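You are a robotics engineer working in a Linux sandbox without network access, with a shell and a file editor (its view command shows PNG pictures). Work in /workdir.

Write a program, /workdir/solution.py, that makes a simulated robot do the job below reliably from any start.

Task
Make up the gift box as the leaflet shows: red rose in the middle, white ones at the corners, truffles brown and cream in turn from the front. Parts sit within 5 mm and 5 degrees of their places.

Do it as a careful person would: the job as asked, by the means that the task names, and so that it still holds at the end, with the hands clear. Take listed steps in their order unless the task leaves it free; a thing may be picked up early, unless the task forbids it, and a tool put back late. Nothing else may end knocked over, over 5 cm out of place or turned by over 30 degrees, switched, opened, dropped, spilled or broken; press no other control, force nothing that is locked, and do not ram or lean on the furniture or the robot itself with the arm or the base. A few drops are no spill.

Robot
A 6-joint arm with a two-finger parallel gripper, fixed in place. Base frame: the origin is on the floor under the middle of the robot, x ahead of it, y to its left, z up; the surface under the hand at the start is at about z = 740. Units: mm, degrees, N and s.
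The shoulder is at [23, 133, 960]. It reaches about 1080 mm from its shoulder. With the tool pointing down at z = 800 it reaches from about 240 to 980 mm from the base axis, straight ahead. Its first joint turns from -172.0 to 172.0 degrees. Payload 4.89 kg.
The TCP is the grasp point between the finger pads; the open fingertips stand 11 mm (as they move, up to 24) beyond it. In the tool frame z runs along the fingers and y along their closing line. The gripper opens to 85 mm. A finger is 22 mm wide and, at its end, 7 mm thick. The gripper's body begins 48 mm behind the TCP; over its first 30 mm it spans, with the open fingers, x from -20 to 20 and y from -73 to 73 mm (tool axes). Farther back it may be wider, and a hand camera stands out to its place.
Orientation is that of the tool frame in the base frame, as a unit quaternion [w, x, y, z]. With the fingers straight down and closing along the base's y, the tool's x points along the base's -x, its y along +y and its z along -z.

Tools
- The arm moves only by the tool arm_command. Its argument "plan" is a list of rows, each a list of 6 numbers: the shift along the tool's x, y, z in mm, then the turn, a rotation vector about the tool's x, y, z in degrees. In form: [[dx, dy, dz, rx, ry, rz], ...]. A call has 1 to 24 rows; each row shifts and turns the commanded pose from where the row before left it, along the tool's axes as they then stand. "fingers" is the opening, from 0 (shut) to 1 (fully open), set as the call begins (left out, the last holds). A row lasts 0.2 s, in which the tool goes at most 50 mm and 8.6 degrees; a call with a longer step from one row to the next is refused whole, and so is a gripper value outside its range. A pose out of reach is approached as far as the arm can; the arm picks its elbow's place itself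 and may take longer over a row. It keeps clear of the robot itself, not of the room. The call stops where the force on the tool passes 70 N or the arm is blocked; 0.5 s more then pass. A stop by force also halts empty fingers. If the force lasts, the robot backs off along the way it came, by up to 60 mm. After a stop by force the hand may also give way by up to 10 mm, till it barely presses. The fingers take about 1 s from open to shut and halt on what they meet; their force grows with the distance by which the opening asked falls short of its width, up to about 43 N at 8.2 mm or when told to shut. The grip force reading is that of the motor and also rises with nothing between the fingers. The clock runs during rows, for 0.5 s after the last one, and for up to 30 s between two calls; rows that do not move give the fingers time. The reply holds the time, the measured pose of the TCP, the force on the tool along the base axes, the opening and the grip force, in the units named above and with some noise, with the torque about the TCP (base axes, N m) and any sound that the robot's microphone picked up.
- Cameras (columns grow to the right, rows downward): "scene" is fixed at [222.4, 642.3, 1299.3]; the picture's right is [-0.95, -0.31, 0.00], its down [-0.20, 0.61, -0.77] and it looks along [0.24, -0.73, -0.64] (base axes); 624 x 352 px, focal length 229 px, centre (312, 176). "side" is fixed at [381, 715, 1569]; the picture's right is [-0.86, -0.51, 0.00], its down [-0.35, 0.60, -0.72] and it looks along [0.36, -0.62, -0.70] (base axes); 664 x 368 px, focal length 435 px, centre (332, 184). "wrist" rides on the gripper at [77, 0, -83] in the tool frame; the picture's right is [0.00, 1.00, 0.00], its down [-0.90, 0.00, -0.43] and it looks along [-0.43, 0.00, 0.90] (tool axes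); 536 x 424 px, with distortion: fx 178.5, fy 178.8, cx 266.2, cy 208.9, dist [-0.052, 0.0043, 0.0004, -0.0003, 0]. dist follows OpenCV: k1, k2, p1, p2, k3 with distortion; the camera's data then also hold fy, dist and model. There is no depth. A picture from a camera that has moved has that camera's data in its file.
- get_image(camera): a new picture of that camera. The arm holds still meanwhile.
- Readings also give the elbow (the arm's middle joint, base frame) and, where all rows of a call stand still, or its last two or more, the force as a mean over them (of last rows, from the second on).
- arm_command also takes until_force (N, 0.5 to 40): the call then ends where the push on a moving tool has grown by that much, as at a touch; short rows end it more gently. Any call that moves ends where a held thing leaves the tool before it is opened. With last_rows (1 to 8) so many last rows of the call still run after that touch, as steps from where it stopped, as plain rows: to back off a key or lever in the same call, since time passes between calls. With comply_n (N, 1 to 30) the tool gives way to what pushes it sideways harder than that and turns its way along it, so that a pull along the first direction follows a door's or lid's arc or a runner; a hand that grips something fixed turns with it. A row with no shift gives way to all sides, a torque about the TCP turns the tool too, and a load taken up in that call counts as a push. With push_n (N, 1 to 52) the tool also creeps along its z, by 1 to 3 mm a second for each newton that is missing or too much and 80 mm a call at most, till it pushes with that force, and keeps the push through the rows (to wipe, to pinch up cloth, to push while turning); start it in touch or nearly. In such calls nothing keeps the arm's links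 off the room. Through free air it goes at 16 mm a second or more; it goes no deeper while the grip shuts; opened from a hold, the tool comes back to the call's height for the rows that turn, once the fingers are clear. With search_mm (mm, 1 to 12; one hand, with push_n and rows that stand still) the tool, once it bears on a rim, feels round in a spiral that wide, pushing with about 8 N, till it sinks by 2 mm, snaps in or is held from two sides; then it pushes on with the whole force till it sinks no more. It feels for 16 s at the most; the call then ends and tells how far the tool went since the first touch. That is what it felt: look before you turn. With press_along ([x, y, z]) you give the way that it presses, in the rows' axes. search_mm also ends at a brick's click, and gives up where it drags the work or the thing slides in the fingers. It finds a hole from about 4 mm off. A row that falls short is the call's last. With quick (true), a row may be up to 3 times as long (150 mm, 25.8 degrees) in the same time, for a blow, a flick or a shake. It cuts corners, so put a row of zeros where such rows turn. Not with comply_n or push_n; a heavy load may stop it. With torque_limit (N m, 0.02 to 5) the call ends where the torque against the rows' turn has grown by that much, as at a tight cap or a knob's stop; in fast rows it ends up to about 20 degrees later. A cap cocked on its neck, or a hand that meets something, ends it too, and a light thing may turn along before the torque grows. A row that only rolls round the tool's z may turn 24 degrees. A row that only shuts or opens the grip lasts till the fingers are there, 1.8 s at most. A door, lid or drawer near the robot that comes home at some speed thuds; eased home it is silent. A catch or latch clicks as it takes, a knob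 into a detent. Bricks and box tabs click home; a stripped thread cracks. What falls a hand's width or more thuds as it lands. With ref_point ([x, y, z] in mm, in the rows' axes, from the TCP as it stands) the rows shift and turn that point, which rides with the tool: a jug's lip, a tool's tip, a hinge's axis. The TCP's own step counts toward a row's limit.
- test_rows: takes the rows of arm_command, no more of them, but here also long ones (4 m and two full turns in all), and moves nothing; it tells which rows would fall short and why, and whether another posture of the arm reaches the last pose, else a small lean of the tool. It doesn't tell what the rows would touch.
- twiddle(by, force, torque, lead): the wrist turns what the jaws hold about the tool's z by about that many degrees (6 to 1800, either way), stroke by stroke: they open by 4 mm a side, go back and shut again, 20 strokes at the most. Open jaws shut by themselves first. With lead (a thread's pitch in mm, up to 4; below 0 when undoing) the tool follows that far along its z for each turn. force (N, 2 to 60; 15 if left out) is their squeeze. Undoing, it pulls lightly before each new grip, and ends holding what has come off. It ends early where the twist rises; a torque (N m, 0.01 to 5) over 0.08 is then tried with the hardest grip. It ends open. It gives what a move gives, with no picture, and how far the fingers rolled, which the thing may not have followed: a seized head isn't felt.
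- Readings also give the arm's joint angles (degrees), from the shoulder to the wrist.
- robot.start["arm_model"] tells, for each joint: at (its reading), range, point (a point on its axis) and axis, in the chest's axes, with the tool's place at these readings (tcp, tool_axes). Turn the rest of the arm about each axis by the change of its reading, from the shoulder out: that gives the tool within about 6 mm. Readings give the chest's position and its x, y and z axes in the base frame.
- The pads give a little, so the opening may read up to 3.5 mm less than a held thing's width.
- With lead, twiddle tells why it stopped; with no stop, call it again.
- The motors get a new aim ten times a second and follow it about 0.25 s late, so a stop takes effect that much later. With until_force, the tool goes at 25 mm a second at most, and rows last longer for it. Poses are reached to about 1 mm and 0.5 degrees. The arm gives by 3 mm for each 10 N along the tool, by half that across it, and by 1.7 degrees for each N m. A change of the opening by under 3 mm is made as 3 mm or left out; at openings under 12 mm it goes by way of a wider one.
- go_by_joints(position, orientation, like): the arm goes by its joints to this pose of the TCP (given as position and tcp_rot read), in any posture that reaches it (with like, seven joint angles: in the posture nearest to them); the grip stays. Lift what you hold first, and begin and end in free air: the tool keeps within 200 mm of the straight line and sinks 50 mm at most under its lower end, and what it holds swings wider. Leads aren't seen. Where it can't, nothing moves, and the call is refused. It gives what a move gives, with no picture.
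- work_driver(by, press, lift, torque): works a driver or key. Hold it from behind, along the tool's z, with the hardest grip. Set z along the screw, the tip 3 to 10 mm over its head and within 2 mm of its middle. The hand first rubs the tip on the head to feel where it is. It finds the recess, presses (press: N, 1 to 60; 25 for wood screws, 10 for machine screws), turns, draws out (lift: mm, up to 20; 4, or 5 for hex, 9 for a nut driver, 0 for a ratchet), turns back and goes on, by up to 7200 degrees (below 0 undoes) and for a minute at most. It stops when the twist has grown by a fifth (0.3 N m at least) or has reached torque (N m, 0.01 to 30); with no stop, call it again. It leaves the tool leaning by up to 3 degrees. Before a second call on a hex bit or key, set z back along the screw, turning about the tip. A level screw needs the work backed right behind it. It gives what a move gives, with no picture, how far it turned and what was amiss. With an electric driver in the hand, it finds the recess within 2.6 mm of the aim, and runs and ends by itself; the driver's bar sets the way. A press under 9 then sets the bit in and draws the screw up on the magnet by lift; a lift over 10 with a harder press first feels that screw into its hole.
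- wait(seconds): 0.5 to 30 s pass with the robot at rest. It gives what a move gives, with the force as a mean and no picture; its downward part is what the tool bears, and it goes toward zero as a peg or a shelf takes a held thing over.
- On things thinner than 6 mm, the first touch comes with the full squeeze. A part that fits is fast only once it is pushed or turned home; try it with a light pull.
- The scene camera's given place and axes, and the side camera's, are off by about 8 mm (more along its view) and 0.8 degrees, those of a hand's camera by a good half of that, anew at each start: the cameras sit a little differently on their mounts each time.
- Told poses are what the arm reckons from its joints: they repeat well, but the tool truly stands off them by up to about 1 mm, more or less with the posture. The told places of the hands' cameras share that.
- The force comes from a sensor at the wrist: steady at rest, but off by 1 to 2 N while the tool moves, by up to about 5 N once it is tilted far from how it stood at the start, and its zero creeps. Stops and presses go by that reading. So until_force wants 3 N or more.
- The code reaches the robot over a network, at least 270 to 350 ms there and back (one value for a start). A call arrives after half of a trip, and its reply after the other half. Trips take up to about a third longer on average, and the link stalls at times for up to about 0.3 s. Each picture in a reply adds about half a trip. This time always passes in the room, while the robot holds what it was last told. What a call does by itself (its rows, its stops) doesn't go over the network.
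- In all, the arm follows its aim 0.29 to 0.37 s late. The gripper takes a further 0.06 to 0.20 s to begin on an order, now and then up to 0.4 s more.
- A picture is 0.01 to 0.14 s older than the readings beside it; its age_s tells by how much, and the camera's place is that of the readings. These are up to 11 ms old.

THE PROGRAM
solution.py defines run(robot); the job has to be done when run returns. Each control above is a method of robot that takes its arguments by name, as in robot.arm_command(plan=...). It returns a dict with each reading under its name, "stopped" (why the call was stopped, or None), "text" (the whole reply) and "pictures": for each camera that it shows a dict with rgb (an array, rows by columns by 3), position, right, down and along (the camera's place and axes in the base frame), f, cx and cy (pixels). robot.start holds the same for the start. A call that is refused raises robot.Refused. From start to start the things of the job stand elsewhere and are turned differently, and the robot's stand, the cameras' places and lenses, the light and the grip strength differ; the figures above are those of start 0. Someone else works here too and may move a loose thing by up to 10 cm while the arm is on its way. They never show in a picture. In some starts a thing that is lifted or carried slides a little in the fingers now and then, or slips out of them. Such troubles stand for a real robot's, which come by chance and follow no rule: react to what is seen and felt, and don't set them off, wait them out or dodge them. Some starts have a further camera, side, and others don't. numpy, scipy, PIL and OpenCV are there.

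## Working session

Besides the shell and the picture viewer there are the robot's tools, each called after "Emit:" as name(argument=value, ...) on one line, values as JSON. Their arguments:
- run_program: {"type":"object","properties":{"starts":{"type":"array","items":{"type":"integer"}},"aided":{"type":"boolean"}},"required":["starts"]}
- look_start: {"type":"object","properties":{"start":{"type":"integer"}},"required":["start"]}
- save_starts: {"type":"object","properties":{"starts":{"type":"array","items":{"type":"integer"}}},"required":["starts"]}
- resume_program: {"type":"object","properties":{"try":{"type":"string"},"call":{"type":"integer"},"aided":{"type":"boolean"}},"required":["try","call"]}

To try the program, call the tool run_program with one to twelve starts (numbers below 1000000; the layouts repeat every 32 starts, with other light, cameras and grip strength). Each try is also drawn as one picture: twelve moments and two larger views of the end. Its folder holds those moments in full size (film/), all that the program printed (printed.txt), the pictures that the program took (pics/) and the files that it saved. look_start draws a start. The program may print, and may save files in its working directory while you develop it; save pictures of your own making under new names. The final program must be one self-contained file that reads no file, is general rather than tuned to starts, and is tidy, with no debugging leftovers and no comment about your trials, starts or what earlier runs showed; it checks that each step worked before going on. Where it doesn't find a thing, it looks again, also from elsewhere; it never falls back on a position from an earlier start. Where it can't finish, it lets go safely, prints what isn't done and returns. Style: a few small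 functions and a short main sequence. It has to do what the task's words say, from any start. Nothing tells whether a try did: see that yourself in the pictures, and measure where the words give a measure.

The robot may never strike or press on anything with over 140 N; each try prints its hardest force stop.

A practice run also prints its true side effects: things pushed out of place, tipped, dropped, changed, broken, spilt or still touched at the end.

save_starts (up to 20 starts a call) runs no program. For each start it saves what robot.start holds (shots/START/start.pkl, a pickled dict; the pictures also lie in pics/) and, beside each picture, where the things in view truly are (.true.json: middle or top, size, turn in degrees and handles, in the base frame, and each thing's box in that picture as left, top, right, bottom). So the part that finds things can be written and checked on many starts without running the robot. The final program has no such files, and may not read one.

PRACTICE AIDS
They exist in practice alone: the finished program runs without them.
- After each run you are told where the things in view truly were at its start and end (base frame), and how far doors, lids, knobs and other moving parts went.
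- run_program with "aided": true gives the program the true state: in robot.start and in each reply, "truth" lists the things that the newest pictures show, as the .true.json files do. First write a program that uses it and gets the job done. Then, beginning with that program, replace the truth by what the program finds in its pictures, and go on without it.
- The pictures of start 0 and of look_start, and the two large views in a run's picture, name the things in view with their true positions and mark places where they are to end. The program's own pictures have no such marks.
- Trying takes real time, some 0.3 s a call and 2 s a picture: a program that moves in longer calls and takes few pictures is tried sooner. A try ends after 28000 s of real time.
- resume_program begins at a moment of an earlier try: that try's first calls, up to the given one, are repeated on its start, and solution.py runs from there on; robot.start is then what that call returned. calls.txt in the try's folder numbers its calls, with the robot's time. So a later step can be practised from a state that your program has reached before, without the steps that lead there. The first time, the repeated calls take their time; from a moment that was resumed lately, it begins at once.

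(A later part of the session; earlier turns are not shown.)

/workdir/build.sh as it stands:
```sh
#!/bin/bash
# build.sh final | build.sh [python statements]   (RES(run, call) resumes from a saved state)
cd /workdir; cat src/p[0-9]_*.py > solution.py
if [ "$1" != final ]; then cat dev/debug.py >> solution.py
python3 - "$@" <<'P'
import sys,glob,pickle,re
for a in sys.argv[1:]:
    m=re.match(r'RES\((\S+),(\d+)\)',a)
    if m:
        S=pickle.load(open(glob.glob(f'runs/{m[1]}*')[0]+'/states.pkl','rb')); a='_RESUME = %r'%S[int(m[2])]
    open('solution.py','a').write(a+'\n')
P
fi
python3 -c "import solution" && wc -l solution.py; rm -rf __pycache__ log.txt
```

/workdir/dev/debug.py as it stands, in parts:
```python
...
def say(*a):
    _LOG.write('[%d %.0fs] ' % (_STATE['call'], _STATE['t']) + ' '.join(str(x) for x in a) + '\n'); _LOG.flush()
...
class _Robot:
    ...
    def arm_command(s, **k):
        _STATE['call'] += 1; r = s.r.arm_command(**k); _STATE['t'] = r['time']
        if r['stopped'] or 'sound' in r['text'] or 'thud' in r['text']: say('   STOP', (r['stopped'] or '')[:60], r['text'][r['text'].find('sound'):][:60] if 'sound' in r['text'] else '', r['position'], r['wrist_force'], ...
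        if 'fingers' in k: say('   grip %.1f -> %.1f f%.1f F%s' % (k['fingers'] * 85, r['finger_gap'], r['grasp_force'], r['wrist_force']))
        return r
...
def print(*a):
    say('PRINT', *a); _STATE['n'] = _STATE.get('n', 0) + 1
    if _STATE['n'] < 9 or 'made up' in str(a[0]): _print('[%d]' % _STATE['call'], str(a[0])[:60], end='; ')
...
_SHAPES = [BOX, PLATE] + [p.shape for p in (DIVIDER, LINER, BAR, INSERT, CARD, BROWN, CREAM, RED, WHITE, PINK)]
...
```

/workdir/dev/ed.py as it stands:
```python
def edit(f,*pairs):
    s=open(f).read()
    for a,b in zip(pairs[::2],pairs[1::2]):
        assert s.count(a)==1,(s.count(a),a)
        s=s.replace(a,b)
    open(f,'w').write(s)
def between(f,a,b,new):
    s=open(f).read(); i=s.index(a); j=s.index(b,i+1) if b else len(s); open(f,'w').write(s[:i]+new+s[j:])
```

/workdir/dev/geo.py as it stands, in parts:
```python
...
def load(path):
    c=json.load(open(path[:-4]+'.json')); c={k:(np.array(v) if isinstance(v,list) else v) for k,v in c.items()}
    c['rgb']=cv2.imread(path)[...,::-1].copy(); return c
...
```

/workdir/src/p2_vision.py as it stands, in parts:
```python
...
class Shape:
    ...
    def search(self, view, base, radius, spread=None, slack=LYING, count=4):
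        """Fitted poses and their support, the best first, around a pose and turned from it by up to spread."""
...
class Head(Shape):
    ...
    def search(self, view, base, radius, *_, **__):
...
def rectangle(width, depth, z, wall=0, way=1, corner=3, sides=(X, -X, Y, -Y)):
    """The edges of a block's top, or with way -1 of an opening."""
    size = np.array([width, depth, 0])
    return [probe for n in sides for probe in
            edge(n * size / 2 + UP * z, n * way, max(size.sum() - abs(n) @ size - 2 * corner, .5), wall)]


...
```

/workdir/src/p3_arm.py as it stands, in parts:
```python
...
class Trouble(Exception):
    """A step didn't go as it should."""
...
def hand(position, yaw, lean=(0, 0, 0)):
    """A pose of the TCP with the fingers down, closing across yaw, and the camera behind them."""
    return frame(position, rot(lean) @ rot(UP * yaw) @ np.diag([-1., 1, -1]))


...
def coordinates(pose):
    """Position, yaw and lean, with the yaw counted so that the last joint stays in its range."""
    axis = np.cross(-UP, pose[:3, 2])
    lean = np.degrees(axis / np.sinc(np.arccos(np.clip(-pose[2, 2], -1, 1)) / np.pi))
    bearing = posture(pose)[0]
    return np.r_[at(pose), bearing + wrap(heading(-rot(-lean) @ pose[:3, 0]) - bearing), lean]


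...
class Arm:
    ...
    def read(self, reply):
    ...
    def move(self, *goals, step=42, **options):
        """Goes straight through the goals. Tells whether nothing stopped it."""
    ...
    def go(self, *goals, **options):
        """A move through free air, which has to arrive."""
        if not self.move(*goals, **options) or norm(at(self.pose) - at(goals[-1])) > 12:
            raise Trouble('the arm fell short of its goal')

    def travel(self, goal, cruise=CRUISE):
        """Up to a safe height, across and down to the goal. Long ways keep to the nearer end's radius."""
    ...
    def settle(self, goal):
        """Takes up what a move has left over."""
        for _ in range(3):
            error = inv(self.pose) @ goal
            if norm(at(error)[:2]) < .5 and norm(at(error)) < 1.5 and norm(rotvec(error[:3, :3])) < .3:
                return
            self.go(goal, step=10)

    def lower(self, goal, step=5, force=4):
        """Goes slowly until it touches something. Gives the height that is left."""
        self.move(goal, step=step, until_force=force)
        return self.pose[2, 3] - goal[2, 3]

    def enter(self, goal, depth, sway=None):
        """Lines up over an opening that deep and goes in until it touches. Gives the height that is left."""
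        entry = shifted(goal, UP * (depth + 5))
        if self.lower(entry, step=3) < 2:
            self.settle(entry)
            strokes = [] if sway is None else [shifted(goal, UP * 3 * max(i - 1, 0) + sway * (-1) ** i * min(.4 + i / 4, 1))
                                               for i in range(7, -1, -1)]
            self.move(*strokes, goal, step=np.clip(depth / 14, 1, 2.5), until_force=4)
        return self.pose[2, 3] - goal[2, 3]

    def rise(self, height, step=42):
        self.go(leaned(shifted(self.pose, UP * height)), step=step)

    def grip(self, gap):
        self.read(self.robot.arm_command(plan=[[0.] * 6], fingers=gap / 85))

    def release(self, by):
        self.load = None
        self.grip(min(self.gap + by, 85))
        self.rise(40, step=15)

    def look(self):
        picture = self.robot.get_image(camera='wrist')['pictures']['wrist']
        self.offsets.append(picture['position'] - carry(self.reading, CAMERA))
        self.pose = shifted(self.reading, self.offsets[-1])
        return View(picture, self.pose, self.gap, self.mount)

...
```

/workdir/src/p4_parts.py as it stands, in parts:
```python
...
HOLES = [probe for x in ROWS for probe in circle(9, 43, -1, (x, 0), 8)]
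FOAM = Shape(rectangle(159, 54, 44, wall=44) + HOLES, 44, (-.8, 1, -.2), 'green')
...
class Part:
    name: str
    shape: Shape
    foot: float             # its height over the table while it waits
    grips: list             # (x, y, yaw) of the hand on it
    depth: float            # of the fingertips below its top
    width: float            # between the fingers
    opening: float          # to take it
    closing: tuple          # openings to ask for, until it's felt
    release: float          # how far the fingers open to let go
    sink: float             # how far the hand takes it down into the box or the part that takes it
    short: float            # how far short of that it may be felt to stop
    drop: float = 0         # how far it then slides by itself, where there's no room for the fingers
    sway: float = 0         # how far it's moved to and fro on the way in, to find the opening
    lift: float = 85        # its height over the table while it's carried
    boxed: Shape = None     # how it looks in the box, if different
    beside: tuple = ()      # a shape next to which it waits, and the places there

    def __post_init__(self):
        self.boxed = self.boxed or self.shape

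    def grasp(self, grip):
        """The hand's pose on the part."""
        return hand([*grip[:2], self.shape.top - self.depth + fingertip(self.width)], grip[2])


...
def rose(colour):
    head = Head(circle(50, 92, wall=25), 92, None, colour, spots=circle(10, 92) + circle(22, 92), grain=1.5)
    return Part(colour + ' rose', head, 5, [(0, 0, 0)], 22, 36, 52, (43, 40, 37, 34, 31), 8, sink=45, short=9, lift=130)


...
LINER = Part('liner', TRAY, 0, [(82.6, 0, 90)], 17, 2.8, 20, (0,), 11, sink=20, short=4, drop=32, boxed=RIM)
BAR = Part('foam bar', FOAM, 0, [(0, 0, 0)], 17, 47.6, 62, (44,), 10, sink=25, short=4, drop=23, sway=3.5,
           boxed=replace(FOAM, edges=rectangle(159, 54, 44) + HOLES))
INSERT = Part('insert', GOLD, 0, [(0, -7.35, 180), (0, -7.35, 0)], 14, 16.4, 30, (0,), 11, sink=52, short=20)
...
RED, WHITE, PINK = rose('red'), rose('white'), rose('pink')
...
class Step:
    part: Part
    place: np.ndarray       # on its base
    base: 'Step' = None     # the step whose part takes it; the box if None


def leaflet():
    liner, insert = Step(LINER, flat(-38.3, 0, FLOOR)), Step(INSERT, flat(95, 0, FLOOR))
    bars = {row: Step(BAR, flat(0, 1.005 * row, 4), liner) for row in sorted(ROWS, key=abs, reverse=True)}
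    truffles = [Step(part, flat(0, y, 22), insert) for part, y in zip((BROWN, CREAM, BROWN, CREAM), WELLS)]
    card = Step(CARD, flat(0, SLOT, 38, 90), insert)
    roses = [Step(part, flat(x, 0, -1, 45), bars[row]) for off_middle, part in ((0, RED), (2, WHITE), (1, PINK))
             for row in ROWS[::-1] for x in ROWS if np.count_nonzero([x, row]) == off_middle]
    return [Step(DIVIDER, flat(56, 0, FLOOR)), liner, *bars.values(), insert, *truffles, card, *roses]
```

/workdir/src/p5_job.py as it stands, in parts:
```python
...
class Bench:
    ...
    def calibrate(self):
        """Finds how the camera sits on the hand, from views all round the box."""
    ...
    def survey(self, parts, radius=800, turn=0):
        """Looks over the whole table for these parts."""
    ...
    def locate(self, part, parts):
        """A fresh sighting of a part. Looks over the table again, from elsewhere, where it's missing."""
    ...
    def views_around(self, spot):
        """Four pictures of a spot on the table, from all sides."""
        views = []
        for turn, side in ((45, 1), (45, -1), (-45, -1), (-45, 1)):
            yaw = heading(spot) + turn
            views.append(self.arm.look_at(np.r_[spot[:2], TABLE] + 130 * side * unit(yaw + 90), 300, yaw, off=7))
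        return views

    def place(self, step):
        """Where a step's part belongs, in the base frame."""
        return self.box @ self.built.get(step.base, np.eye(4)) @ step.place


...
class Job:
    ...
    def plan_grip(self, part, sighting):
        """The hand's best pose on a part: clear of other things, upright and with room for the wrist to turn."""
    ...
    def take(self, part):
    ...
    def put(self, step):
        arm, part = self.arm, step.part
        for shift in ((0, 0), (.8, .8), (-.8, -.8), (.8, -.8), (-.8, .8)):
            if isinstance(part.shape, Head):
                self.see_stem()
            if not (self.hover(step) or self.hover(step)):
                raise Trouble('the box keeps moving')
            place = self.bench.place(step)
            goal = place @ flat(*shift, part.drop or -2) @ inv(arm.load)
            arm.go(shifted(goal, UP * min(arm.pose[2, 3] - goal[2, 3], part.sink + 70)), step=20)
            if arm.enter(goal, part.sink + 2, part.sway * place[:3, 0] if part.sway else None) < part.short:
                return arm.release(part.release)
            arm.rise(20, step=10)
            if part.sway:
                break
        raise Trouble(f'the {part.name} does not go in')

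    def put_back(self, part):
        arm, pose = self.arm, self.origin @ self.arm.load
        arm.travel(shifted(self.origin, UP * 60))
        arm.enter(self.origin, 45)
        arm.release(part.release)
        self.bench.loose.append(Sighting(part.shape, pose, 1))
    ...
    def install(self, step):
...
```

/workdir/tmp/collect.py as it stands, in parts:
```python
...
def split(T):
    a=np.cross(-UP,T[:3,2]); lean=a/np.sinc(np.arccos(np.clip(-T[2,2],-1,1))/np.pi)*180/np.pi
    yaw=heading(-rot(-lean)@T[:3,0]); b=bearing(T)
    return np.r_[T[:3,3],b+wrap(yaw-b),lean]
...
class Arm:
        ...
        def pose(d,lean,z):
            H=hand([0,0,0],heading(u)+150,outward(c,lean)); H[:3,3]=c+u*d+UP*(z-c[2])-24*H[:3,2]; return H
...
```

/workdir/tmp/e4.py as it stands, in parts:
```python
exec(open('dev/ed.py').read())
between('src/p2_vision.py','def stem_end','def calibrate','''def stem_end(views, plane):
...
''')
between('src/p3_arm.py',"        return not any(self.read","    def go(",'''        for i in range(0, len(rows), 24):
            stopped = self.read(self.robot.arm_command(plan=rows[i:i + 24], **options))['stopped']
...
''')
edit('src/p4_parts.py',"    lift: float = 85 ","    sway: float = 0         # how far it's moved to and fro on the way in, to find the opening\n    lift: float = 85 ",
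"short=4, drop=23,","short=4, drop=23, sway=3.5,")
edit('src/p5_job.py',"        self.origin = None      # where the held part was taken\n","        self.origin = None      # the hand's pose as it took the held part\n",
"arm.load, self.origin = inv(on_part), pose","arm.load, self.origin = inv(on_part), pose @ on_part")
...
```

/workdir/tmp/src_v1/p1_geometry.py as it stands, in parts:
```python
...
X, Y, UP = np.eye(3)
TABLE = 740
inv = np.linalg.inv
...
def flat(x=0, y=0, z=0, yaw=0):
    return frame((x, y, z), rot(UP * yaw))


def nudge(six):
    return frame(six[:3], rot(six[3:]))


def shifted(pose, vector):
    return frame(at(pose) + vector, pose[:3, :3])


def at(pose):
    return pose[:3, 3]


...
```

```bash
cd /workdir && cp -r src tmp/src_v2 && cat > tmp/e.py <<'E'
exec(open('dev/ed.py').read())
between('src/p3_arm.py','    def enter(','    def rise(','''    def enter(self, goal, depth):
        """Lines up over an opening that deep and goes in until it touches. Gives the height that is left."""
        entry = shifted(goal, UP * (depth + 5))
        if self.lower(entry, step=3) < 2:
            self.settle(entry)
            self.lower(goal, step=np.clip(depth / 14, 1, 2.5))
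        return self.pose[2, 3] - goal[2, 3]

''')
edit('src/p4_parts.py',"    sway: float = 0         # how far it's moved to and fro on the way in, to find the opening\n","",
 "drop=23, sway=3.5,\n           boxed=replace(FOAM, edges=rectangle(159, 54, 44) + HOLES))","drop=23,\n           boxed=replace(FOAM, edges=rectangle(159, 54, 44, sides=(X, -X)) + HOLES))",
 "[(0, 0, 0)], 22, 36, 52","[(0, 0, 0)], 28, 36, 52",
 "    base: 'Step' = None     # the step whose part takes it; the box if None\n",
 '''    base: 'Step' = None     # the step whose part takes it; the box if None
    way: tuple = ()         # poses on its base through which it goes in, if not straight down


def tuck(row):
    """A bar's way into the loose liner: the left end dips in and draws the liner up to it, then the right follows."""
    marks = (4, .95, 62, 8), (4, .95, 40, 8), (-4.2, .95, 40, 8), (-4.2, .95, 27, 0), (1.5, 1, 27, 0)
    return [nudge([x, share * row, z, 0, -tilt, 0]) for x, share, z, tilt in marks]
''',
 "Step(BAR, flat(0, 1.005 * row, 4), liner)","Step(BAR, flat(0, row, 4), liner, tuck(row))")
between('src/p5_job.py','            place = self.bench.place(step)\n            goal = place @ flat(*shift','        raise Trouble(f\'the {part.name} does not go in','''            place = self.bench.place(step)
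            goal = place @ flat(*shift, part.drop or -2) @ inv(arm.load)
            if step.way:
                way = [place @ inv(step.place) @ pose @ inv(arm.load) for pose in step.way]
                arm.go(way[0], step=10)
                arm.settle(way[0])
                if not arm.move(*way[1:], goal, step=2.5, until_force=8):
                    arm.rise(45, step=10)
                    break
                return arm.release(part.release)
            arm.go(shifted(goal, UP * min(arm.pose[2, 3] - goal[2, 3], part.sink + 70)), step=20)
            if arm.enter(goal, part.sink + 2) < part.short:
                return arm.release(part.release)
            arm.rise(20, step=10)
''')
E
python3 tmp/e.py; cat > tmp/exp.py <<'E'
def _drop(job, step, rng):
    arm, bench, part = job.arm, job.bench, step.part
    job.take(part); say('TAKEN', part.name)
    a = arm.pose; place = bench.place(step)
    goal = shifted(place, UP * (TABLE + part.lift - place[2, 3])) @ inv(arm.load)
    ca, cb = coordinates(a), coordinates(goal); ca[2] = cb[2]
    f = rng.choice([0, rng.uniform(0, 1), rng.uniform(.3, 1), rng.uniform(.5, 1)])
    q = ca + f * (cb - ca); load = arm.load
    arm.go(hand(ca[:3], ca[3], ca[4:])); arm.go(hand(q[:3], q[3], q[4:]))
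    spot = at(arm.pose @ load); arm.load = None; arm.grip(min(arm.gap + 12, 85)); arm.rise(60); arm.grip(0)
    c = _STATE['call']; bench.views_around(spot)
    _DROPS.append(dict(name=part.name, spot=spot, call=c, f=f, loose=[(_SHAPES.index(x.shape), x.pose, x.support) for x in bench.loose])); pickle.dump(_DROPS, open('drops.pkl', 'wb'))
_DROPS = []
def _exp(robot):
    job = Job(robot); arm, bench = job.arm, job.bench
    seed = int(abs(robot.start['pictures']['wrist']['f']) * 1000); rng = np.random.default_rng(seed)
    bench.calibrate(); bench.survey(job.parts); S = job.todo
    plan = [(0, 1), (1, 1), (11, 1), (12, 1), (5, 1)] if seed % 2 else [(0, 0), (1, 0), (2, 0), (3, 0), (4, 1), (5, 1), (11, 1), (12, 1)]
    for i, drop in plan:
        try: _drop(job, S[i], rng) if drop else job.install(S[i])
        except Trouble as t: print(t); arm.load = None
_run = _exp
E
./build.sh "$(cat tmp/exp.py)"
```

```text
1121 solution.py
```

Emit:
run_program(starts=[44,48,49,50,51,52,54,55], aided=true)

```text
start 44: the program ran to its end; ended at 458 s after 219 calls; force stops 0; side effects: gift rose2 broken; gift rose2 is still touched; picture: runs/023_start44/film.png
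truly, at the start (base frame, mm): wooden gift box middle [720.0, -11.0, 770.0], turned -93.0 degrees; plywood divider middle [542.0, 92.0, 771.0], turned -2.0 degrees; plastic liner middle [578.0, -288.0, 758.0], turned -93.0 degrees; foam bar middle [809.0, -218.0, 762.0], turned -3.0 degrees; foam bar middle [794.0, -303.0, 762.0], turned -8.0 degrees; foam bar middle [780.0, -467.0, 762.0], turned -97.0 degrees; short rose middle [734.0, 353.0, 795.0], turned -92.0 degrees; short rose middle [810.0, 352.0, 795.0], turned -52.0 degrees; short rose middle [653.0, 206.0, 795.0], turned -12.0 degrees; short rose middle [727.0, 203.0, 795.0], turned 28.0 degrees; short rose middle [805.0, 197.0, 795.0], turned 68.0 degrees; short rose middle [655.0, 356.0, 795.0], turned 108.0 degrees; short rose middle [805.0, 275.0, 795.0], turned 148.0 degrees; short rose middle [654.0, 279.0, 795.0], turned -172.0 degrees; short rose middle [730.0, 276.0, 795.0], turned -132.0 degrees; truffle insert middle [623.0, -474.0, 765.0], turned 55.0 degrees
truly, at the end (base frame, mm): wooden gift box middle [720.0, -11.0, 770.0], turned -93.0 degrees; plywood divider middle [717.0, -66.0, 773.0], turned 87.0 degrees; plastic liner middle [722.0, 28.0, 766.0], turned -93.0 degrees; foam bar middle [666.0, 30.0, 774.0], turned -93.0 degrees; foam bar middle [777.0, 24.0, 774.0], turned -93.0 degrees; foam bar middle [758.0, -309.0, 762.0], turned -93.0 degrees; short rose middle [734.0, 353.0, 795.0], turned -92.0 degrees; short rose middle [810.0, 352.0, 795.0], turned -52.0 degrees; short rose middle [660.0, 197.0, 920.0], turned -13.0 degrees; short rose middle [727.0, 203.0, 795.0], turned 28.0 degrees; short rose middle [727.0, -19.0, 807.0], turned -81.0 degrees; short rose middle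 [655.0, 356.0, 795.0], turned 108.0 degrees; short rose middle [805.0, 275.0, 795.0], turned 148.0 degrees; short rose middle [654.0, 279.0, 795.0], turned -172.0 degrees; short rose middle [730.0, 276.0, 795.0], turned -132.0 degrees; truffle insert middle [716.0, -102.0, 804.0], turned -96.0 degrees
[35] the part slipped out of the fingers; [219] the part slipped out of the fingers;

start 48: the program ran to its end; ended at 825 s after 391 calls; force stops 0; side effects: gift rose2 broken; picture: runs/023_start48/film.png
truly, at the start (base frame, mm): wooden gift box middle [707.0, -40.0, 770.0], turned -92.0 degrees; plywood divider middle [541.0, -46.0, 771.0], turned -6.0 degrees; plastic liner middle [580.0, -346.0, 758.0], turned -91.0 degrees; foam bar middle [809.0, -261.0, 762.0], turned -12.0 degrees; foam bar middle [935.0, -369.0, 762.0], turned -166.0 degrees; foam bar middle [846.0, -549.0, 762.0], turned -177.0 degrees; short rose middle [749.0, 346.0, 795.0], turned -82.0 degrees; short rose middle [824.0, 358.0, 795.0], turned -42.0 degrees; short rose middle [693.0, 187.0, 795.0], turned -2.0 degrees; short rose middle [767.0, 197.0, 795.0], turned 38.0 degrees; short rose middle [845.0, 205.0, 795.0], turned 78.0 degrees; short rose middle [671.0, 336.0, 795.0], turned 118.0 degrees; short rose middle [831.0, 281.0, 795.0], turned 158.0 degrees; short rose middle [682.0, 260.0, 795.0], turned -162.0 degrees; short rose middle [758.0, 270.0, 795.0], turned -122.0 degrees; truffle insert middle [649.0, -574.0, 765.0], turned -25.0 degrees
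truly, at the end (base frame, mm): wooden gift box middle [707.0, -40.0, 770.0], turned -92.0 degrees; plywood divider middle [705.0, -96.0, 773.0], turned 88.0 degrees; plastic liner middle [708.0, -1.0, 766.0], turned -93.0 degrees; foam bar middle [654.0, 1.0, 774.0], turned -93.0 degrees; foam bar middle [765.0, -4.0, 774.0], turned 87.0 degrees; foam bar middle [797.0, -307.0, 762.0], turned 152.0 degrees; short rose middle [749.0, 346.0, 795.0], turned -82.0 degrees; short rose middle [824.0, 358.0, 795.0], turned -42.0 degrees; short rose middle [741.0, 181.0, 785.0], turned 35.0 degrees; short rose middle [767.0, 197.0, 795.0], turned 38.0 degrees; short rose middle [748.0, -13.0, 806.0], turned -78.0 degrees; short rose middle [671.0, 336.0, 795.0], turned 118.0 degrees; short rose middle [831.0, 281.0, 795.0], turned 157.0 degrees; short rose middle [682.0, 260.0, 795.0], turned -162.0 degrees; short rose middle [758.0, 270.0, 795.0], turned -122.0 degrees; truffle insert middle [703.0, -134.0, 807.0], turned -92.0 degrees
[40] the part slipped out of the fingers; [67] the grip missed the divider; [134] no divider is in sight; [180] no divider is in sight; [180] gave up on the divider;

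start 49: the program ran to its end; ended at 446 s after 224 calls; force stops 0; side effects: none; picture: runs/023_start49/film.png
truly, at the start (base frame, mm): wooden gift box middle [746.0, 62.0, 770.0], turned -88.0 degrees; plywood divider middle [552.0, 16.0, 771.0], turned -11.0 degrees; plastic liner middle [600.0, -270.0, 758.0], turned -8.0 degrees; foam bar middle [794.0, -138.0, 762.0], turned 0.0 degrees; foam bar middle [856.0, -245.0, 762.0], turned -3.0 degrees; foam bar middle [900.0, -319.0, 762.0], turned 0.0 degrees; short rose middle [766.0, 441.0, 795.0], turned -99.0 degrees; short rose middle [841.0, 430.0, 795.0], turned -59.0 degrees; short rose middle [667.0, 305.0, 795.0], turned -19.0 degrees; short rose middle [740.0, 293.0, 795.0], turned 21.0 degrees; short rose middle [817.0, 278.0, 795.0], turned 61.0 degrees; short rose middle [689.0, 454.0, 795.0], turned 101.0 degrees; short rose middle [826.0, 355.0, 795.0], turned 141.0 degrees; short rose middle [678.0, 378.0, 795.0], turned -179.0 degrees; short rose middle [753.0, 365.0, 795.0], turned -139.0 degrees; truffle insert middle [736.0, -457.0, 765.0], turned 87.0 degrees
truly, at the end (base frame, mm): wooden gift box middle [747.0, 62.0, 770.0], turned -88.0 degrees; plywood divider middle [749.0, 6.0, 773.0], turned 92.0 degrees; plastic liner middle [745.0, 101.0, 766.0], turned 92.0 degrees; foam bar middle [692.0, 99.0, 774.0], turned -89.0 degrees; foam bar middle [801.0, 102.0, 774.0], turned -88.0 degrees; foam bar middle [846.0, -193.0, 762.0], turned -26.0 degrees; short rose middle [766.0, 441.0, 795.0], turned -99.0 degrees; short rose middle [841.0, 430.0, 795.0], turned -59.0 degrees; short rose middle [676.0, 281.0, 786.0], turned -13.0 degrees; short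 rose middle [740.0, 293.0, 795.0], turned 21.0 degrees; short rose middle [779.0, 156.0, 805.0], turned 63.0 degrees; short rose middle [689.0, 454.0, 795.0], turned 101.0 degrees; short rose middle [826.0, 354.0, 795.0], turned 141.0 degrees; short rose middle [678.0, 378.0, 795.0], turned -179.0 degrees; short rose middle [753.0, 365.0, 795.0], turned -139.0 degrees; truffle insert middle [752.0, -29.0, 799.0], turned -90.0 degrees
[53] the liner is no longer there;

start 50: the program ran to its end; ended at 481 s after 231 calls; force stops 0; side effects: none; picture: runs/023_start50/film.png
truly, at the start (base frame, mm): wooden gift box middle [705.0, -51.0, 770.0], turned -83.0 degrees; plywood divider middle [546.0, -91.0, 771.0], turned 2.0 degrees; plastic liner middle [579.0, -359.0, 758.0], turned -2.0 degrees; foam bar middle [815.0, -267.0, 762.0], turned -3.0 degrees; foam bar middle [800.0, -345.0, 762.0], turned 0.0 degrees; foam bar middle [889.0, -501.0, 762.0], turned 113.0 degrees; short rose middle [700.0, 312.0, 795.0], turned -78.0 degrees; short rose middle [774.0, 330.0, 795.0], turned -38.0 degrees; short rose middle [657.0, 150.0, 795.0], turned 2.0 degrees; short rose middle [729.0, 166.0, 795.0], turned 42.0 degrees; short rose middle [807.0, 179.0, 795.0], turned 82.0 degrees; short rose middle [623.0, 296.0, 795.0], turned 122.0 degrees; short rose middle [787.0, 254.0, 795.0], turned 162.0 degrees; short rose middle [640.0, 221.0, 795.0], turned -158.0 degrees; short rose middle [715.0, 237.0, 795.0], turned -118.0 degrees; truffle insert middle [653.0, -582.0, 765.0], turned 145.0 degrees
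truly, at the end (base frame, mm): wooden gift box middle [705.0, -51.0, 770.0], turned -83.0 degrees; plywood divider middle [711.0, -107.0, 773.0], turned 97.0 degrees; plastic liner middle [701.0, -13.0, 766.0], turned 97.0 degrees; foam bar middle [646.0, -20.0, 774.0], turned -83.0 degrees; foam bar middle [756.0, -7.0, 774.0], turned -84.0 degrees; foam bar middle [797.0, -326.0, 762.0], turned 109.0 degrees; short rose middle [700.0, 312.0, 795.0], turned -78.0 degrees; short rose middle [774.0, 330.0, 795.0], turned -38.0 degrees; short rose middle [682.0, 141.0, 786.0], turned 28.0 degrees; short rose middle [729.0, 166.0, 795.0], turned 42.0 degrees; short rose middle [757.0, 41.0, 809.0], turned 48.0 degrees; short rose middle [623.0, 296.0, 795.0], turned 122.0 degrees; short rose middle [787.0, 254.0, 795.0], turned 162.0 degrees; short rose middle [641.0, 221.0, 795.0], turned -158.0 degrees; short rose middle [715.0, 237.0, 795.0], turned -118.0 degrees; truffle insert middle [717.0, -142.0, 806.0], turned -86.0 degrees
[75] the foam bar is no longer there;

start 51: the program ran to its end; ended at 423 s after 196 calls; force stops 0; side effects: none; picture: runs/023_start51/film.png
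truly, at the start (base frame, mm): wooden gift box middle [754.0, 36.0, 770.0], turned -95.0 degrees; plywood divider middle [598.0, -47.0, 771.0], turned -11.0 degrees; plastic liner middle [647.0, -233.0, 758.0], turned -90.0 degrees; foam bar middle [873.0, -207.0, 762.0], turned -9.0 degrees; foam bar middle [871.0, -317.0, 762.0], turned 8.0 degrees; foam bar middle [811.0, -481.0, 762.0], turned 27.0 degrees; short rose middle [786.0, 401.0, 795.0], turned -93.0 degrees; short rose middle [862.0, 399.0, 795.0], turned -53.0 degrees; short rose middle [702.0, 255.0, 795.0], turned -13.0 degrees; short rose middle [776.0, 252.0, 795.0], turned 27.0 degrees; short rose middle [854.0, 245.0, 795.0], turned 67.0 degrees; short rose middle [707.0, 406.0, 795.0], turned 107.0 degrees; short rose middle [855.0, 322.0, 795.0], turned 147.0 degrees; short rose middle [705.0, 329.0, 795.0], turned -173.0 degrees; short rose middle [781.0, 325.0, 795.0], turned -133.0 degrees; truffle insert middle [633.0, -464.0, 765.0], turned -27.0 degrees
truly, at the end (base frame, mm): wooden gift box middle [754.0, 36.0, 770.0], turned -95.0 degrees; plywood divider middle [749.0, -19.0, 773.0], turned 85.0 degrees; plastic liner middle [757.0, 74.0, 766.0], turned -95.0 degrees; foam bar middle [702.0, 78.0, 774.0], turned -96.0 degrees; foam bar middle [812.0, 68.0, 774.0], turned -96.0 degrees; foam bar middle [811.0, -481.0, 762.0], turned 28.0 degrees; short rose middle [786.0, 401.0, 795.0], turned -93.0 degrees; short rose middle [862.0, 399.0, 795.0], turned -53.0 degrees; short rose middle [727.0, 241.0, 786.0], turned 7.0 degrees; short rose middle [776.0, 252.0, 795.0], turned 27.0 degrees; short rose middle [782.0, 118.0, 803.0], turned 77.0 degrees; short rose middle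 [707.0, 406.0, 795.0], turned 107.0 degrees; short rose middle [855.0, 322.0, 795.0], turned 147.0 degrees; short rose middle [705.0, 329.0, 795.0], turned -173.0 degrees; short rose middle [781.0, 325.0, 795.0], turned -133.0 degrees; truffle insert middle [742.0, -54.0, 799.0], turned -93.0 degrees
[121] the part slipped out of the fingers;

start 52: the program ran to its end; ended at 446 s after 225 calls; force stops 0; side effects: none; picture: runs/023_start52/film.png
truly, at the start (base frame, mm): wooden gift box middle [819.0, 3.0, 770.0], turned -88.0 degrees; plywood divider middle [654.0, 13.0, 771.0], turned 9.0 degrees; plastic liner middle [706.0, -247.0, 758.0], turned -82.0 degrees; foam bar middle [872.0, -248.0, 762.0], turned 76.0 degrees; foam bar middle [738.0, -496.0, 762.0], turned 6.0 degrees; foam bar middle [894.0, -446.0, 762.0], turned 101.0 degrees; short rose middle [848.0, 362.0, 795.0], turned -89.0 degrees; short rose middle [924.0, 365.0, 795.0], turned -49.0 degrees; short rose middle [776.0, 210.0, 795.0], turned -9.0 degrees; short rose middle [850.0, 212.0, 795.0], turned 31.0 degrees; short rose middle [929.0, 211.0, 795.0], turned 71.0 degrees; short rose middle [769.0, 360.0, 795.0], turned 111.0 degrees; short rose middle [923.0, 288.0, 795.0], turned 151.0 degrees; short rose middle [773.0, 283.0, 795.0], turned -169.0 degrees; short rose middle [849.0, 285.0, 795.0], turned -129.0 degrees; truffle insert middle [676.0, -414.0, 765.0], turned -91.0 degrees
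truly, at the end (base frame, mm): wooden gift box middle [819.0, 3.0, 770.0], turned -88.0 degrees; plywood divider middle [820.0, -52.0, 773.0], turned 93.0 degrees; plastic liner middle [818.0, 42.0, 766.0], turned -88.0 degrees; foam bar middle [875.0, 45.0, 774.0], turned 92.0 degrees; foam bar middle [764.0, 40.0, 774.0], turned -88.0 degrees; foam bar middle [824.0, -288.0, 762.0], turned 105.0 degrees; short rose middle [848.0, 362.0, 795.0], turned -89.0 degrees; short rose middle [924.0, 365.0, 795.0], turned -49.0 degrees; short rose middle [802.0, 190.0, 786.0], turned 15.0 degrees; short rose middle [850.0, 212.0, 795.0], turned 31.0 degrees; short rose middle [886.0, 80.0, 809.0], turned -20.0 degrees; short rose middle [769.0, 360.0, 795.0], turned 112.0 degrees; short rose middle [923.0, 288.0, 795.0], turned 151.0 degrees; short rose middle [773.0, 283.0, 795.0], turned -169.0 degrees; short rose middle [849.0, 285.0, 795.0], turned -129.0 degrees; truffle insert middle [824.0, -89.0, 810.0], turned -85.0 degrees

start 54: the program ran to its end; ended at 560 s after 247 calls; force stops 0; side effects: none; picture: runs/023_start54/film.png
truly, at the start (base frame, mm): wooden gift box middle [796.0, 65.0, 770.0], turned -91.0 degrees; plywood divider middle [622.0, 83.0, 771.0], turned -35.0 degrees; plastic liner middle [650.0, -257.0, 758.0], turned -95.0 degrees; foam bar middle [850.0, -143.0, 762.0], turned 2.0 degrees; foam bar middle [863.0, -236.0, 762.0], turned 6.0 degrees; foam bar middle [943.0, -391.0, 762.0], turned -146.0 degrees; short rose middle [773.0, 412.0, 795.0], turned -83.0 degrees; short rose middle [848.0, 423.0, 795.0], turned -43.0 degrees; short rose middle [715.0, 254.0, 795.0], turned -3.0 degrees; short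 rose middle [788.0, 263.0, 795.0], turned 37.0 degrees; short rose middle [867.0, 269.0, 795.0], turned 77.0 degrees; short rose middle [695.0, 403.0, 795.0], turned 117.0 degrees; short rose middle [854.0, 346.0, 795.0], turned 156.0 degrees; short rose middle [705.0, 327.0, 795.0], turned -163.0 degrees; short rose middle [781.0, 336.0, 795.0], turned -123.0 degrees; truffle insert middle [720.0, -462.0, 765.0], turned -1.0 degrees
truly, at the end (base frame, mm): wooden gift box middle [796.0, 65.0, 770.0], turned -91.0 degrees; plywood divider middle [794.0, 10.0, 773.0], turned -91.0 degrees; plastic liner middle [798.0, 105.0, 766.0], turned -92.0 degrees; foam bar middle [745.0, 105.0, 774.0], turned -92.0 degrees; foam bar middle [854.0, 102.0, 774.0], turned -91.0 degrees; foam bar middle [863.0, -202.0, 762.0], turned 174.0 degrees; short rose middle [773.0, 412.0, 795.0], turned -83.0 degrees; short rose middle [848.0, 423.0, 795.0], turned -43.0 degrees; short rose middle [741.0, 242.0, 786.0], turned 40.0 degrees; short rose middle [788.0, 263.0, 795.0], turned 37.0 degrees; short rose middle [832.0, 186.0, 818.0], turned 8.0 degrees; short rose middle [695.0, 403.0, 795.0], turned 117.0 degrees; short rose middle [854.0, 345.0, 795.0], turned 156.0 degrees; short rose middle [705.0, 327.0, 795.0], turned -163.0 degrees; short rose middle [781.0, 336.0, 795.0], turned -123.0 degrees; truffle insert middle [790.0, -25.0, 799.0], turned -90.0 degrees
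[91] the foam bar is no longer there;

start 55: the program ran to its end; ended at 419 s after 212 calls; force stops 0; side effects: none; picture: runs/023_start55/film.png
truly, at the start (base frame, mm): wooden gift box middle [797.0, 65.0, 770.0], turned -85.0 degrees; plywood divider middle [645.0, -17.0, 771.0], turned 7.0 degrees; plastic liner middle [656.0, -210.0, 758.0], turned -88.0 degrees; foam bar middle [844.0, -143.0, 762.0], turned -4.0 degrees; foam bar middle [882.0, -268.0, 762.0], turned -9.0 degrees; foam bar middle [838.0, -408.0, 762.0], turned 79.0 degrees; short rose middle [788.0, 438.0, 795.0], turned -91.0 degrees; short rose middle [864.0, 439.0, 795.0], turned -51.0 degrees; short rose middle [709.0, 290.0, 795.0], turned -11.0 degrees; short rose middle [783.0, 289.0, 795.0], turned 29.0 degrees; short rose middle [861.0, 284.0, 795.0], turned 69.0 degrees; short rose middle [709.0, 440.0, 795.0], turned 109.0 degrees; short rose middle [860.0, 361.0, 795.0], turned 149.0 degrees; short rose middle [709.0, 364.0, 795.0], turned -171.0 degrees; short rose middle [785.0, 362.0, 795.0], turned -131.0 degrees; truffle insert middle [659.0, -366.0, 765.0], turned -79.0 degrees
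truly, at the end (base frame, mm): wooden gift box middle [797.0, 65.0, 770.0], turned -85.0 degrees; plywood divider middle [801.0, 10.0, 773.0], turned 96.0 degrees; plastic liner middle [793.0, 104.0, 766.0], turned -85.0 degrees; foam bar middle [737.0, 98.0, 774.0], turned -85.0 degrees; foam bar middle [850.0, 109.0, 774.0], turned -85.0 degrees; foam bar middle [829.0, -246.0, 762.0], turned 83.0 degrees; short rose middle [788.0, 438.0, 795.0], turned -91.0 degrees; short rose middle [864.0, 439.0, 795.0], turned -51.0 degrees; short rose middle [718.0, 269.0, 786.0], turned -6.0 degrees; short rose middle [783.0, 289.0, 795.0], turned 29.0 degrees; short rose middle [829.0, 47.0, 805.0], turned -54.0 degrees; short rose middle [709.0, 440.0, 795.0], turned 109.0 degrees; short rose middle [860.0, 361.0, 795.0], turned 149.0 degrees; short rose middle [709.0, 364.0, 795.0], turned -171.0 degrees; short rose middle [785.0, 362.0, 795.0], turned -131.0 degrees; truffle insert middle [801.0, -28.0, 799.0], turned -81.0 degrees
```

```bash
cd /workdir && for s in 44 48 49 50 51 52 54 55; do echo "== $s" $(awk '/plan_grip (red|white) rose/{f=1} f' runs/023_start$s/log.txt | grep -E "grip (43|40|37|34|31)\.0|STOP|TAKEN|PRINT" | sed -E 's/\[[0-9]+ [0-9]+s\] +//; s/grip //; s/\.0 -> />/; s/ F\[.*//; s/TAKEN.*/|/' | cut -c1-90); done; awk '/plan_grip white rose/{f=1} f' runs/023_start44/log.txt | cut -c1-170; grep -c "does not sit" runs/023*/log.txt | tr '\n' ' '
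```

```text
== 44 43>42.9 f0.1 40>39.9 f0.0 37>37.0 f0.2 34>35.3 f3.5 | 43>43.2 f0.2 40>39.9 f0.1 37>37.6 f1.3 34>32.7 f19.1 STOP stopped in row 1: the held thing left the tool; the commande [653.1, 208.3, 843.0] [ | PRINT the part slipped out of the fingers
== 48 43>43.6 f0.1 40>40.3 f0.0 37>37.6 f0.0 34>35.3 f4.4 | 43>43.2 f0.0 40>40.0 f0.0 37>37.6 f0.4 34>32.4 f0.0 31>33.7 f4.9 | STOP [698.4, 182.3, 957.5] [0.1, -0.1, -0.3] [-0.01, -0.01, -0.02] 45.5
== 49 43>42.9 f0.0 40>39.6 f0.1 37>36.6 f0.0 34>35.5 f2.5 31>34.4 f8.7 | 43>43.7 f0.1 40>40.3 f0.1 37>37.4 f0.7 34>35.9 f5.5 | STOP [676.7, 297.7, 956.8] [0.0, 0.6, -0.3] [-0.09, 0.0, 0.02] 48.1
== 50 43>43.2 f0.1 40>40.0 f0.0 37>37.1 f0.1 34>35.7 f2.7 | 43>42.9 f0.2 40>40.0 f0.1 37>37.7 f0.9 34>36.5 f6.3 |
== 51 43>43.2 f0.1 40>40.4 f0.1 37>37.2 f0.1 STOP stopped in row 1: the held thing left the tool; the commande [855.6, 245.2, 832.3] [ 34>35.6 f3.6 | STOP [803.2, 137.2, 957.1] [0.0, 0.0, 0.5] [0.0, -0.01, 0.01] 47.6 43>43.6 f0.0 40>40.4 f0.1 37>37.2 f1.1 34>36.0 f5.3 |
== 52 43>43.5 f0.2 40>40.3 f0.0 37>37.6 f0.1 34>35.5 f5.3 | 43>43.2 f0.1 40>40.3 f0.1 37>37.6 f0.7 34>35.5 f5.7 | STOP [784.3, 205.2, 956.4] [1.0, 0.1, -0.7] [-0.03, 0.16, 0.01] 47.7
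== 54 43>43.6 f0.2 40>40.4 f0.0 37>36.8 f0.6 34>35.6 f3.0 | 43>43.2 f0.0 40>40.4 f0.0 37>37.6 f0.4 34>36.4 f5.1 |
== 55 43>43.1 f0.0 40>40.3 f0.0 37>37.2 f0.0 34>41.7 f0.1 31>32.8 f5.5 | 43>43.1 f0.0 40>40.0 f0.1 37>37.5 f0.4 34>35.6 f6.1 |
[206 434s]   plan_grip white rose white(653.7 210.2 745.0 y-30.4)1.00 -> [(653.7 210.2 832.1 y149.6) (653.7 210.2 745.0 y-30.4)] 
[207 436s]    grip 52.0 -> 52.5 f0.0 F[-0.5, 0.5, -0.2]
[209 439s]     fit white by (-0.0 0.0 0.0 y0.0) 0.96
[211 446s]   enter (653.7 210.2 832.1 y149.6) 28 -> -0.79 
[212 447s]    grip 43.0 -> 43.2 f0.2 F[-0.6, 0.4, 0.4]
[213 449s]    grip 40.0 -> 39.9 f0.1 F[-0.6, 0.7, 0.5]
[214 450s]    grip 37.0 -> 37.6 f1.3 F[-0.7, 0.5, 0.6]
[215 452s]    grip 34.0 -> 32.7 f19.1 F[-1.1, 0.5, 2.1]
[216 454s]    STOP stopped in row 1: the held thing left the tool; the commande  [653.1, 208.3, 843.0] [-0.5, 0.6, -0.9] [-0.09, -0.07, 0.0] 34.6
[217 455s] TAKEN white rose
[219 458s] PRINT the part slipped out of the fingers
[219 458s] END real 263 s
runs/023_start44/log.txt:0 runs/023_start48/log.txt:0 runs/023_start49/log.txt:0 runs/023_start50/log.txt:0 runs/023_start51/log.txt:0 runs/023_start52/log.txt:0 runs/023_start54/log.txt:0 runs/023_start55/log.txt:0 
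```

```bash
cd /workdir && cat > tmp/t.py <<'E'
import glob,re
tot=0
for f in sorted(glob.glob('runs/0[12]*/log.txt')):
    L=[l for l in open(f)]
    seq=[];
    for l in L+['x grip 52.0 -> 0 f0']:
        m=re.search(r'grip ([\d.]+) -> ([\d.]+) f([\d.]+)',l)
        if m:
            a,g,q=map(float,m.groups())
            if a in (43,40,37,34,31) : seq.append((a,g,q))
            elif seq:
                tot+=1
                if any(q>11 or g<a-1 or g>a+4.2 for a,g,q in seq): print(f[5:-8],' '.join('%d>%.1f/%.1f'%s for s in seq))
                seq=[]
print(tot)
E
python3 tmp/t.py; grep -h "" runs/023_start44/calls.txt | sed -n '214,218p' | cut -c1-260
```

```text
018_start39 43>43.3/0.1 40>40.0/0.0 37>37.2/0.4 34>32.8/19.6
018_start39 43>42.8/0.0 40>40.0/0.1 37>37.2/0.2 34>34.0/22.8
022_start43 40>40.0/0.1 37>37.8/0.7 34>36.5/4.2 31>34.9/12.2
023_start44 43>43.2/0.2 40>39.9/0.1 37>37.6/1.3 34>32.7/19.1
023_start48 43>43.2/0.0 40>40.0/0.0 37>37.6/0.4 34>32.4/0.0 31>33.7/4.9
023_start55 43>43.1/0.0 40>40.3/0.0 37>37.2/0.0 34>41.7/0.1 31>32.8/5.5
107
214 450.5 s arm_command
215 452.5 s arm_command
216 453.6 s arm_command
217 455.1 s arm_command
218 456.6 s arm_command
```

```bash
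cd /workdir && cat > tmp/exp.py <<'E'
def _exp(robot):
    job = Job(robot); arm, bench = job.arm, job.bench
    pats = [(40, 37, 34), (46, 33), (38, 35), (41, 38, 33), (39, 36, 33), (46, 35)]
    for k, part in enumerate((WHITE, PINK, WHITE, RED, PINK, WHITE)):
        s = bench.locate(part, job.parts); goal, pose = job.plan_grip(part, s); bench.loose.remove(s)
        arm.grip(52); arm.travel(shifted(goal, UP * 45)); arm.go(goal, step=8)
        for rep in range(4):
            for pat in pats:
                arm.grip(46); out = []
                for g in pat:
                    if g == 46: continue
                    t = _STATE['t']; arm.grip(g); out.append('%d>%.1f/%.1f(%.1f)' % (g, arm.gap, arm.squeeze, _STATE['t'] - t))
                for _ in range(2):
                    arm.read(robot.arm_command(plan=[[0.] * 6])); out.append('%.1f/%.1f' % (arm.gap, arm.squeeze))
                say('PAT', k, part.name[:3], *out)
        arm.grip(52); arm.rise(80)
_run = _exp
E
./build.sh "RES(020_start43,293)" "$(cat tmp/exp.py)"
```

```text
1117 solution.py
```

Emit:
resume_program(try="020_start43", call=293)

```text
start 43: the program ran to its end; ended at 1822 s after 786 calls; force stops 0; side effects: gift rose0 broken; gift rose2 broken; gift rose8 broken; picture: runs/024_start43/film.png
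truly, at the start (base frame, mm): wooden gift box middle [761.0, -65.0, 770.0], turned -90.0 degrees; plywood divider middle [623.0, -160.0, 771.0], turned 0.0 degrees; plastic liner middle [653.0, -369.0, 758.0], turned 9.0 degrees; foam bar middle [845.0, -270.0, 762.0], turned -1.0 degrees; foam bar middle [848.0, -367.0, 762.0], turned -2.0 degrees; foam bar middle [895.0, -516.0, 762.0], turned 66.0 degrees; short rose middle [753.0, 348.0, 795.0], turned -73.0 degrees; short rose middle [825.0, 372.0, 795.0], turned -33.0 degrees; short rose middle [724.0, 183.0, 795.0], turned 7.0 degrees; short rose middle [795.0, 205.0, 795.0], turned 47.0 degrees; short rose middle [871.0, 225.0, 795.0], turned 87.0 degrees; short rose middle [677.0, 326.0, 795.0], turned 127.0 degrees; short rose middle [845.0, 298.0, 795.0], turned 167.0 degrees; short rose middle [702.0, 253.0, 795.0], turned -153.0 degrees; short rose middle [774.0, 275.0, 795.0], turned -113.0 degrees; truffle insert middle [636.0, -560.0, 765.0], turned 106.0 degrees
truly, at the end (base frame, mm): wooden gift box middle [761.0, -66.0, 770.0], turned -90.0 degrees; plywood divider middle [761.0, -123.0, 773.0], turned 90.0 degrees; foam bar middle [707.0, -27.0, 774.0], turned -90.0 degrees; foam bar middle [818.0, -28.0, 774.0], turned -91.0 degrees; foam bar middle [763.0, -27.0, 774.0], turned 89.0 degrees; short rose middle [753.0, 351.0, 795.0], turned -74.0 degrees; short rose middle [824.0, 374.0, 795.0], turned -33.0 degrees; short rose middle [724.0, 184.0, 795.0], turned -3.0 degrees; short rose middle [794.0, 204.0, 795.0], turned 46.0 degrees; short rose middle [871.0, 224.0, 795.0], turned 83.0 degrees; short rose middle [678.0, 325.0, 795.0], turned 129.0 degrees; short rose middle [845.0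, 297.0, 795.0], turned 166.0 degrees; short rose middle [702.0, 253.0, 795.0], turned -152.0 degrees; short rose middle [776.0, 275.0, 795.0], turned -113.0 degrees; truffle insert middle [761.0, -162.0, 773.0], turned -91.0 degrees; chocolate truffle middle [773.0, -163.0, 788.0], turned -88.0 degrees
```

```bash
cd /workdir && grep PAT runs/024_start43/log.txt | sed -E 's/^\[[0-9]+ [0-9]+s\] PAT //' > tmp/p.txt; head -7 tmp/p.txt; python3 - <<'E'
import re
L=open('/workdir/tmp/p.txt').read().splitlines(); n=0
for i,l in enumerate(L):
    v=[(float(a),float(b)) for a,b in re.findall(r'([\d.]+)/([\d.]+)',l)]; ask=int(re.findall(r'(\d+)>',l)[-1])
    if any(q>10.5 for g,q in v) or any(g<ask-.9 or g>ask+4.2 for g,q in v[-3:]): print(i%24,l); n+=1
print(n,len(L))
E
```

```text
0 whi 40>40.0/0.0(1.4) 37>37.8/0.3(1.9) 34>36.5/4.5(1.4) 36.5/4.6 36.5/4.7
0 whi 33>35.8/6.9(1.7) 35.8/6.2 35.8/6.2
0 whi 38>38.1/0.0(1.6) 35>36.8/3.0(1.8) 36.8/3.6 36.8/3.1
0 whi 41>40.6/0.1(1.7) 38>38.1/0.2(1.8) 33>35.8/6.1(1.6) 35.8/6.9 35.8/6.7
0 whi 39>38.7/0.1(1.5) 36>37.1/2.3(1.8) 33>35.5/7.8(1.5) 35.5/7.7 35.5/8.0
0 whi 35>36.8/3.0(2.3) 36.8/2.5 36.8/3.0
0 whi 40>40.0/0.0(1.5) 37>37.8/1.1(1.8) 34>36.5/4.7(1.4) 36.5/4.8 36.5/4.8
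1 1 pin 33>31.7/26.6(1.4) 32.6/0.0 32.6/0.1
1 144
```

```bash
cd /workdir && python3 - <<'E'
import re
L=open('/workdir/tmp/p.txt').read().splitlines()
for k in range(6):
    print(L[24*k][:5], ' '.join(('| ' if i%6==0 else '')+l.split()[-1] for i,l in enumerate(L[24*k:24*k+24])))
E
grep -E "plan_grip|STOP" runs/024_start43/log.txt | cut -c1-110 | head -20; sed -n '25,28p' tmp/p.txt; python3 - <<'E'
import json,glob
f=sorted(glob.glob('/workdir/shots/0/pics/*true.json')+glob.glob('/workdir/shots/0/*true.json'))[0]
print([ (t['name'],) + tuple(k for k in t if k not in('name',)) for t in json.load(open(f))][5:6] if isinstance(json.load(open(f)),list) else list(json.load(open(f))))
E
```

```text
0 whi | 36.5/4.7 35.8/6.2 36.8/3.1 35.8/6.7 35.5/8.0 36.8/3.0 | 36.5/4.8 35.8/6.0 36.5/2.9 35.5/6.9 33.9/1.5 35.5/0.1 | 34.6/0.0 33.9/0.8 34.9/0.1 33.6/1.3 33.6/1.2 35.5/0.0 | 34.6/0.0 33.6/0.6 35.5/0.1 33.3/1.9 33.6/1.0 35.2/0.1
1 pin | 34.9/1.3 32.6/0.1 34.9/0.1 32.6/0.1 32.6/0.1 34.9/0.2 | 33.9/0.0 32.6/0.0 34.9/0.1 32.6/0.0 32.6/0.1 34.9/0.0 | 33.9/0.1 32.6/0.1 34.9/0.0 32.6/0.0 33.3/0.2 35.2/0.0 | 33.9/0.0 33.3/0.1 35.2/0.0 33.3/0.1 33.3/0.1 35.2/0.0
2 whi | 35.5/3.8 35.2/5.5 35.5/0.1 33.6/1.4 33.3/0.9 34.9/0.0 | 33.9/0.2 33.3/0.9 35.2/0.0 33.3/0.0 33.6/0.5 35.2/0.1 | 34.6/0.0 33.6/0.0 35.5/0.1 33.6/0.5 33.6/0.1 35.5/0.1 | 34.6/0.0 33.6/0.1 35.5/0.1 33.6/0.0 33.6/0.1 35.5/0.0
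3 red | 33.3/0.6 33.3/0.8 35.2/0.2 33.3/0.9 33.3/0.1 35.2/0.0 | 34.6/0.0 33.3/0.1 35.2/0.1 33.3/0.1 33.3/0.2 35.2/0.1 | 34.6/0.0 33.3/0.0 35.2/0.1 33.3/0.1 33.3/0.1 35.2/0.1 | 34.6/0.0 33.3/0.0 35.2/0.1 33.3/0.1 33.3/0.0 35.2/0.1
4 pin | 34.9/0.7 33.9/3.3 35.2/0.1 33.3/0.0 33.3/0.0 35.2/0.0 | 34.6/0.0 33.3/0.1 35.2/0.1 33.3/0.1 33.3/0.1 35.2/0.1 | 34.6/0.0 33.3/0.1 35.2/0.0 33.3/0.1 33.3/0.1 35.2/0.0 | 34.6/0.0 33.3/0.1 35.2/0.2 33.3/0.0 33.3/0.1 35.2/0.0
5 whi | 35.5/3.0 35.2/4.5 35.2/0.0 33.9/2.5 33.9/2.5 35.2/0.1 | 34.9/0.4 33.3/0.0 35.2/0.1 33.3/0.1 33.3/0.1 35.2/0.0 | 33.9/0.0 33.3/0.0 35.2/0.1 33.3/0.0 33.3/0.1 35.2/0.1 | 33.9/0.0 33.3/0.1 35.2/0.0 33.3/0.0 33.3/0.2 35.2/0.1
[2 646s]   plan_grip white rose white(726.4 183.7 745.0 y-11.8)1.00 -> [(726.4 183.7 832.1 y168.2) (726.4 183.
[133 840s]   plan_grip pink rose pink(703.9 249.4 745.0 y23.9)1.00 -> [(703.9 249.4 832.1 y-156.1) (703.9 249.
[145 860s]    STOP stopped in row 1: the held thing left the tool; the commande  [702.5, 250.4, 831.9] [0.1, 1
[264 1035s]   plan_grip white rose white(779.7 271.3 745.0 y-126.7)1.00 -> [(779.7 271.3 832.1 y-126.7) (779.7
[280 1062s]    STOP stopped in row 1: the held thing left the tool; the commande  [778.1, 271.9, 831.5] [-0.2,
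[286 1071s]    STOP stopped in row 1: the held thing left the tool; the commande  [778.1, 271.9, 831.9] [-0.4,
[292 1080s]    STOP stopped in row 1: the held thing left the tool; the commande  [778.2, 272.0, 832.1] [-0.2,
[395 1231s]   plan_grip red rose red(876.1 221.6 745.0 y-107.4)1.00 -> [(876.1 221.6 832.1 y-107.4) (876.1 221
[402 1245s]    STOP stopped in row 1: the held thing left the tool; the commande  [874.3, 222.8, 831.7] [0.2, 
[526 1428s]   plan_grip pink rose pink(678.2 322.0 745.0 y-56.0)1.00 -> [(678.2 322.0 832.1 y124.0) (678.2 322
[548 1467s]    STOP stopped in row 1: the held thing left the tool; the commande  [677.0, 322.4, 832.0] [0.4, 
[657 1626s]   plan_grip white rose white(759.0 348.7 745.0 y-87.0)1.00 -> [(759.0 348.7 832.1 y-87.0) (759.0 3
[673 1656s]    STOP stopped in row 1: the held thing left the tool; the commande  [757.6, 349.6, 832.0] [0.0, 
[699 1695s]    STOP stopped in row 1: the held thing left the tool; the commande  [757.4, 349.6, 832.4] [0.7, 
1 pin 40>40.3/0.2(1.6) 37>37.1/0.0(1.8) 34>34.9/0.8(1.9) 34.9/1.1 34.9/1.3
1 pin 33>31.7/26.6(1.4) 32.6/0.0 32.6/0.1
1 pin 38>38.1/0.0(1.7) 35>34.9/0.1(1.9) 34.9/0.1 34.9/0.1
1 pin 41>40.6/0.1(1.4) 38>38.1/0.1(1.9) 33>32.6/0.1(1.5) 32.6/0.0 32.6/0.1
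['time_s', 'things']
```

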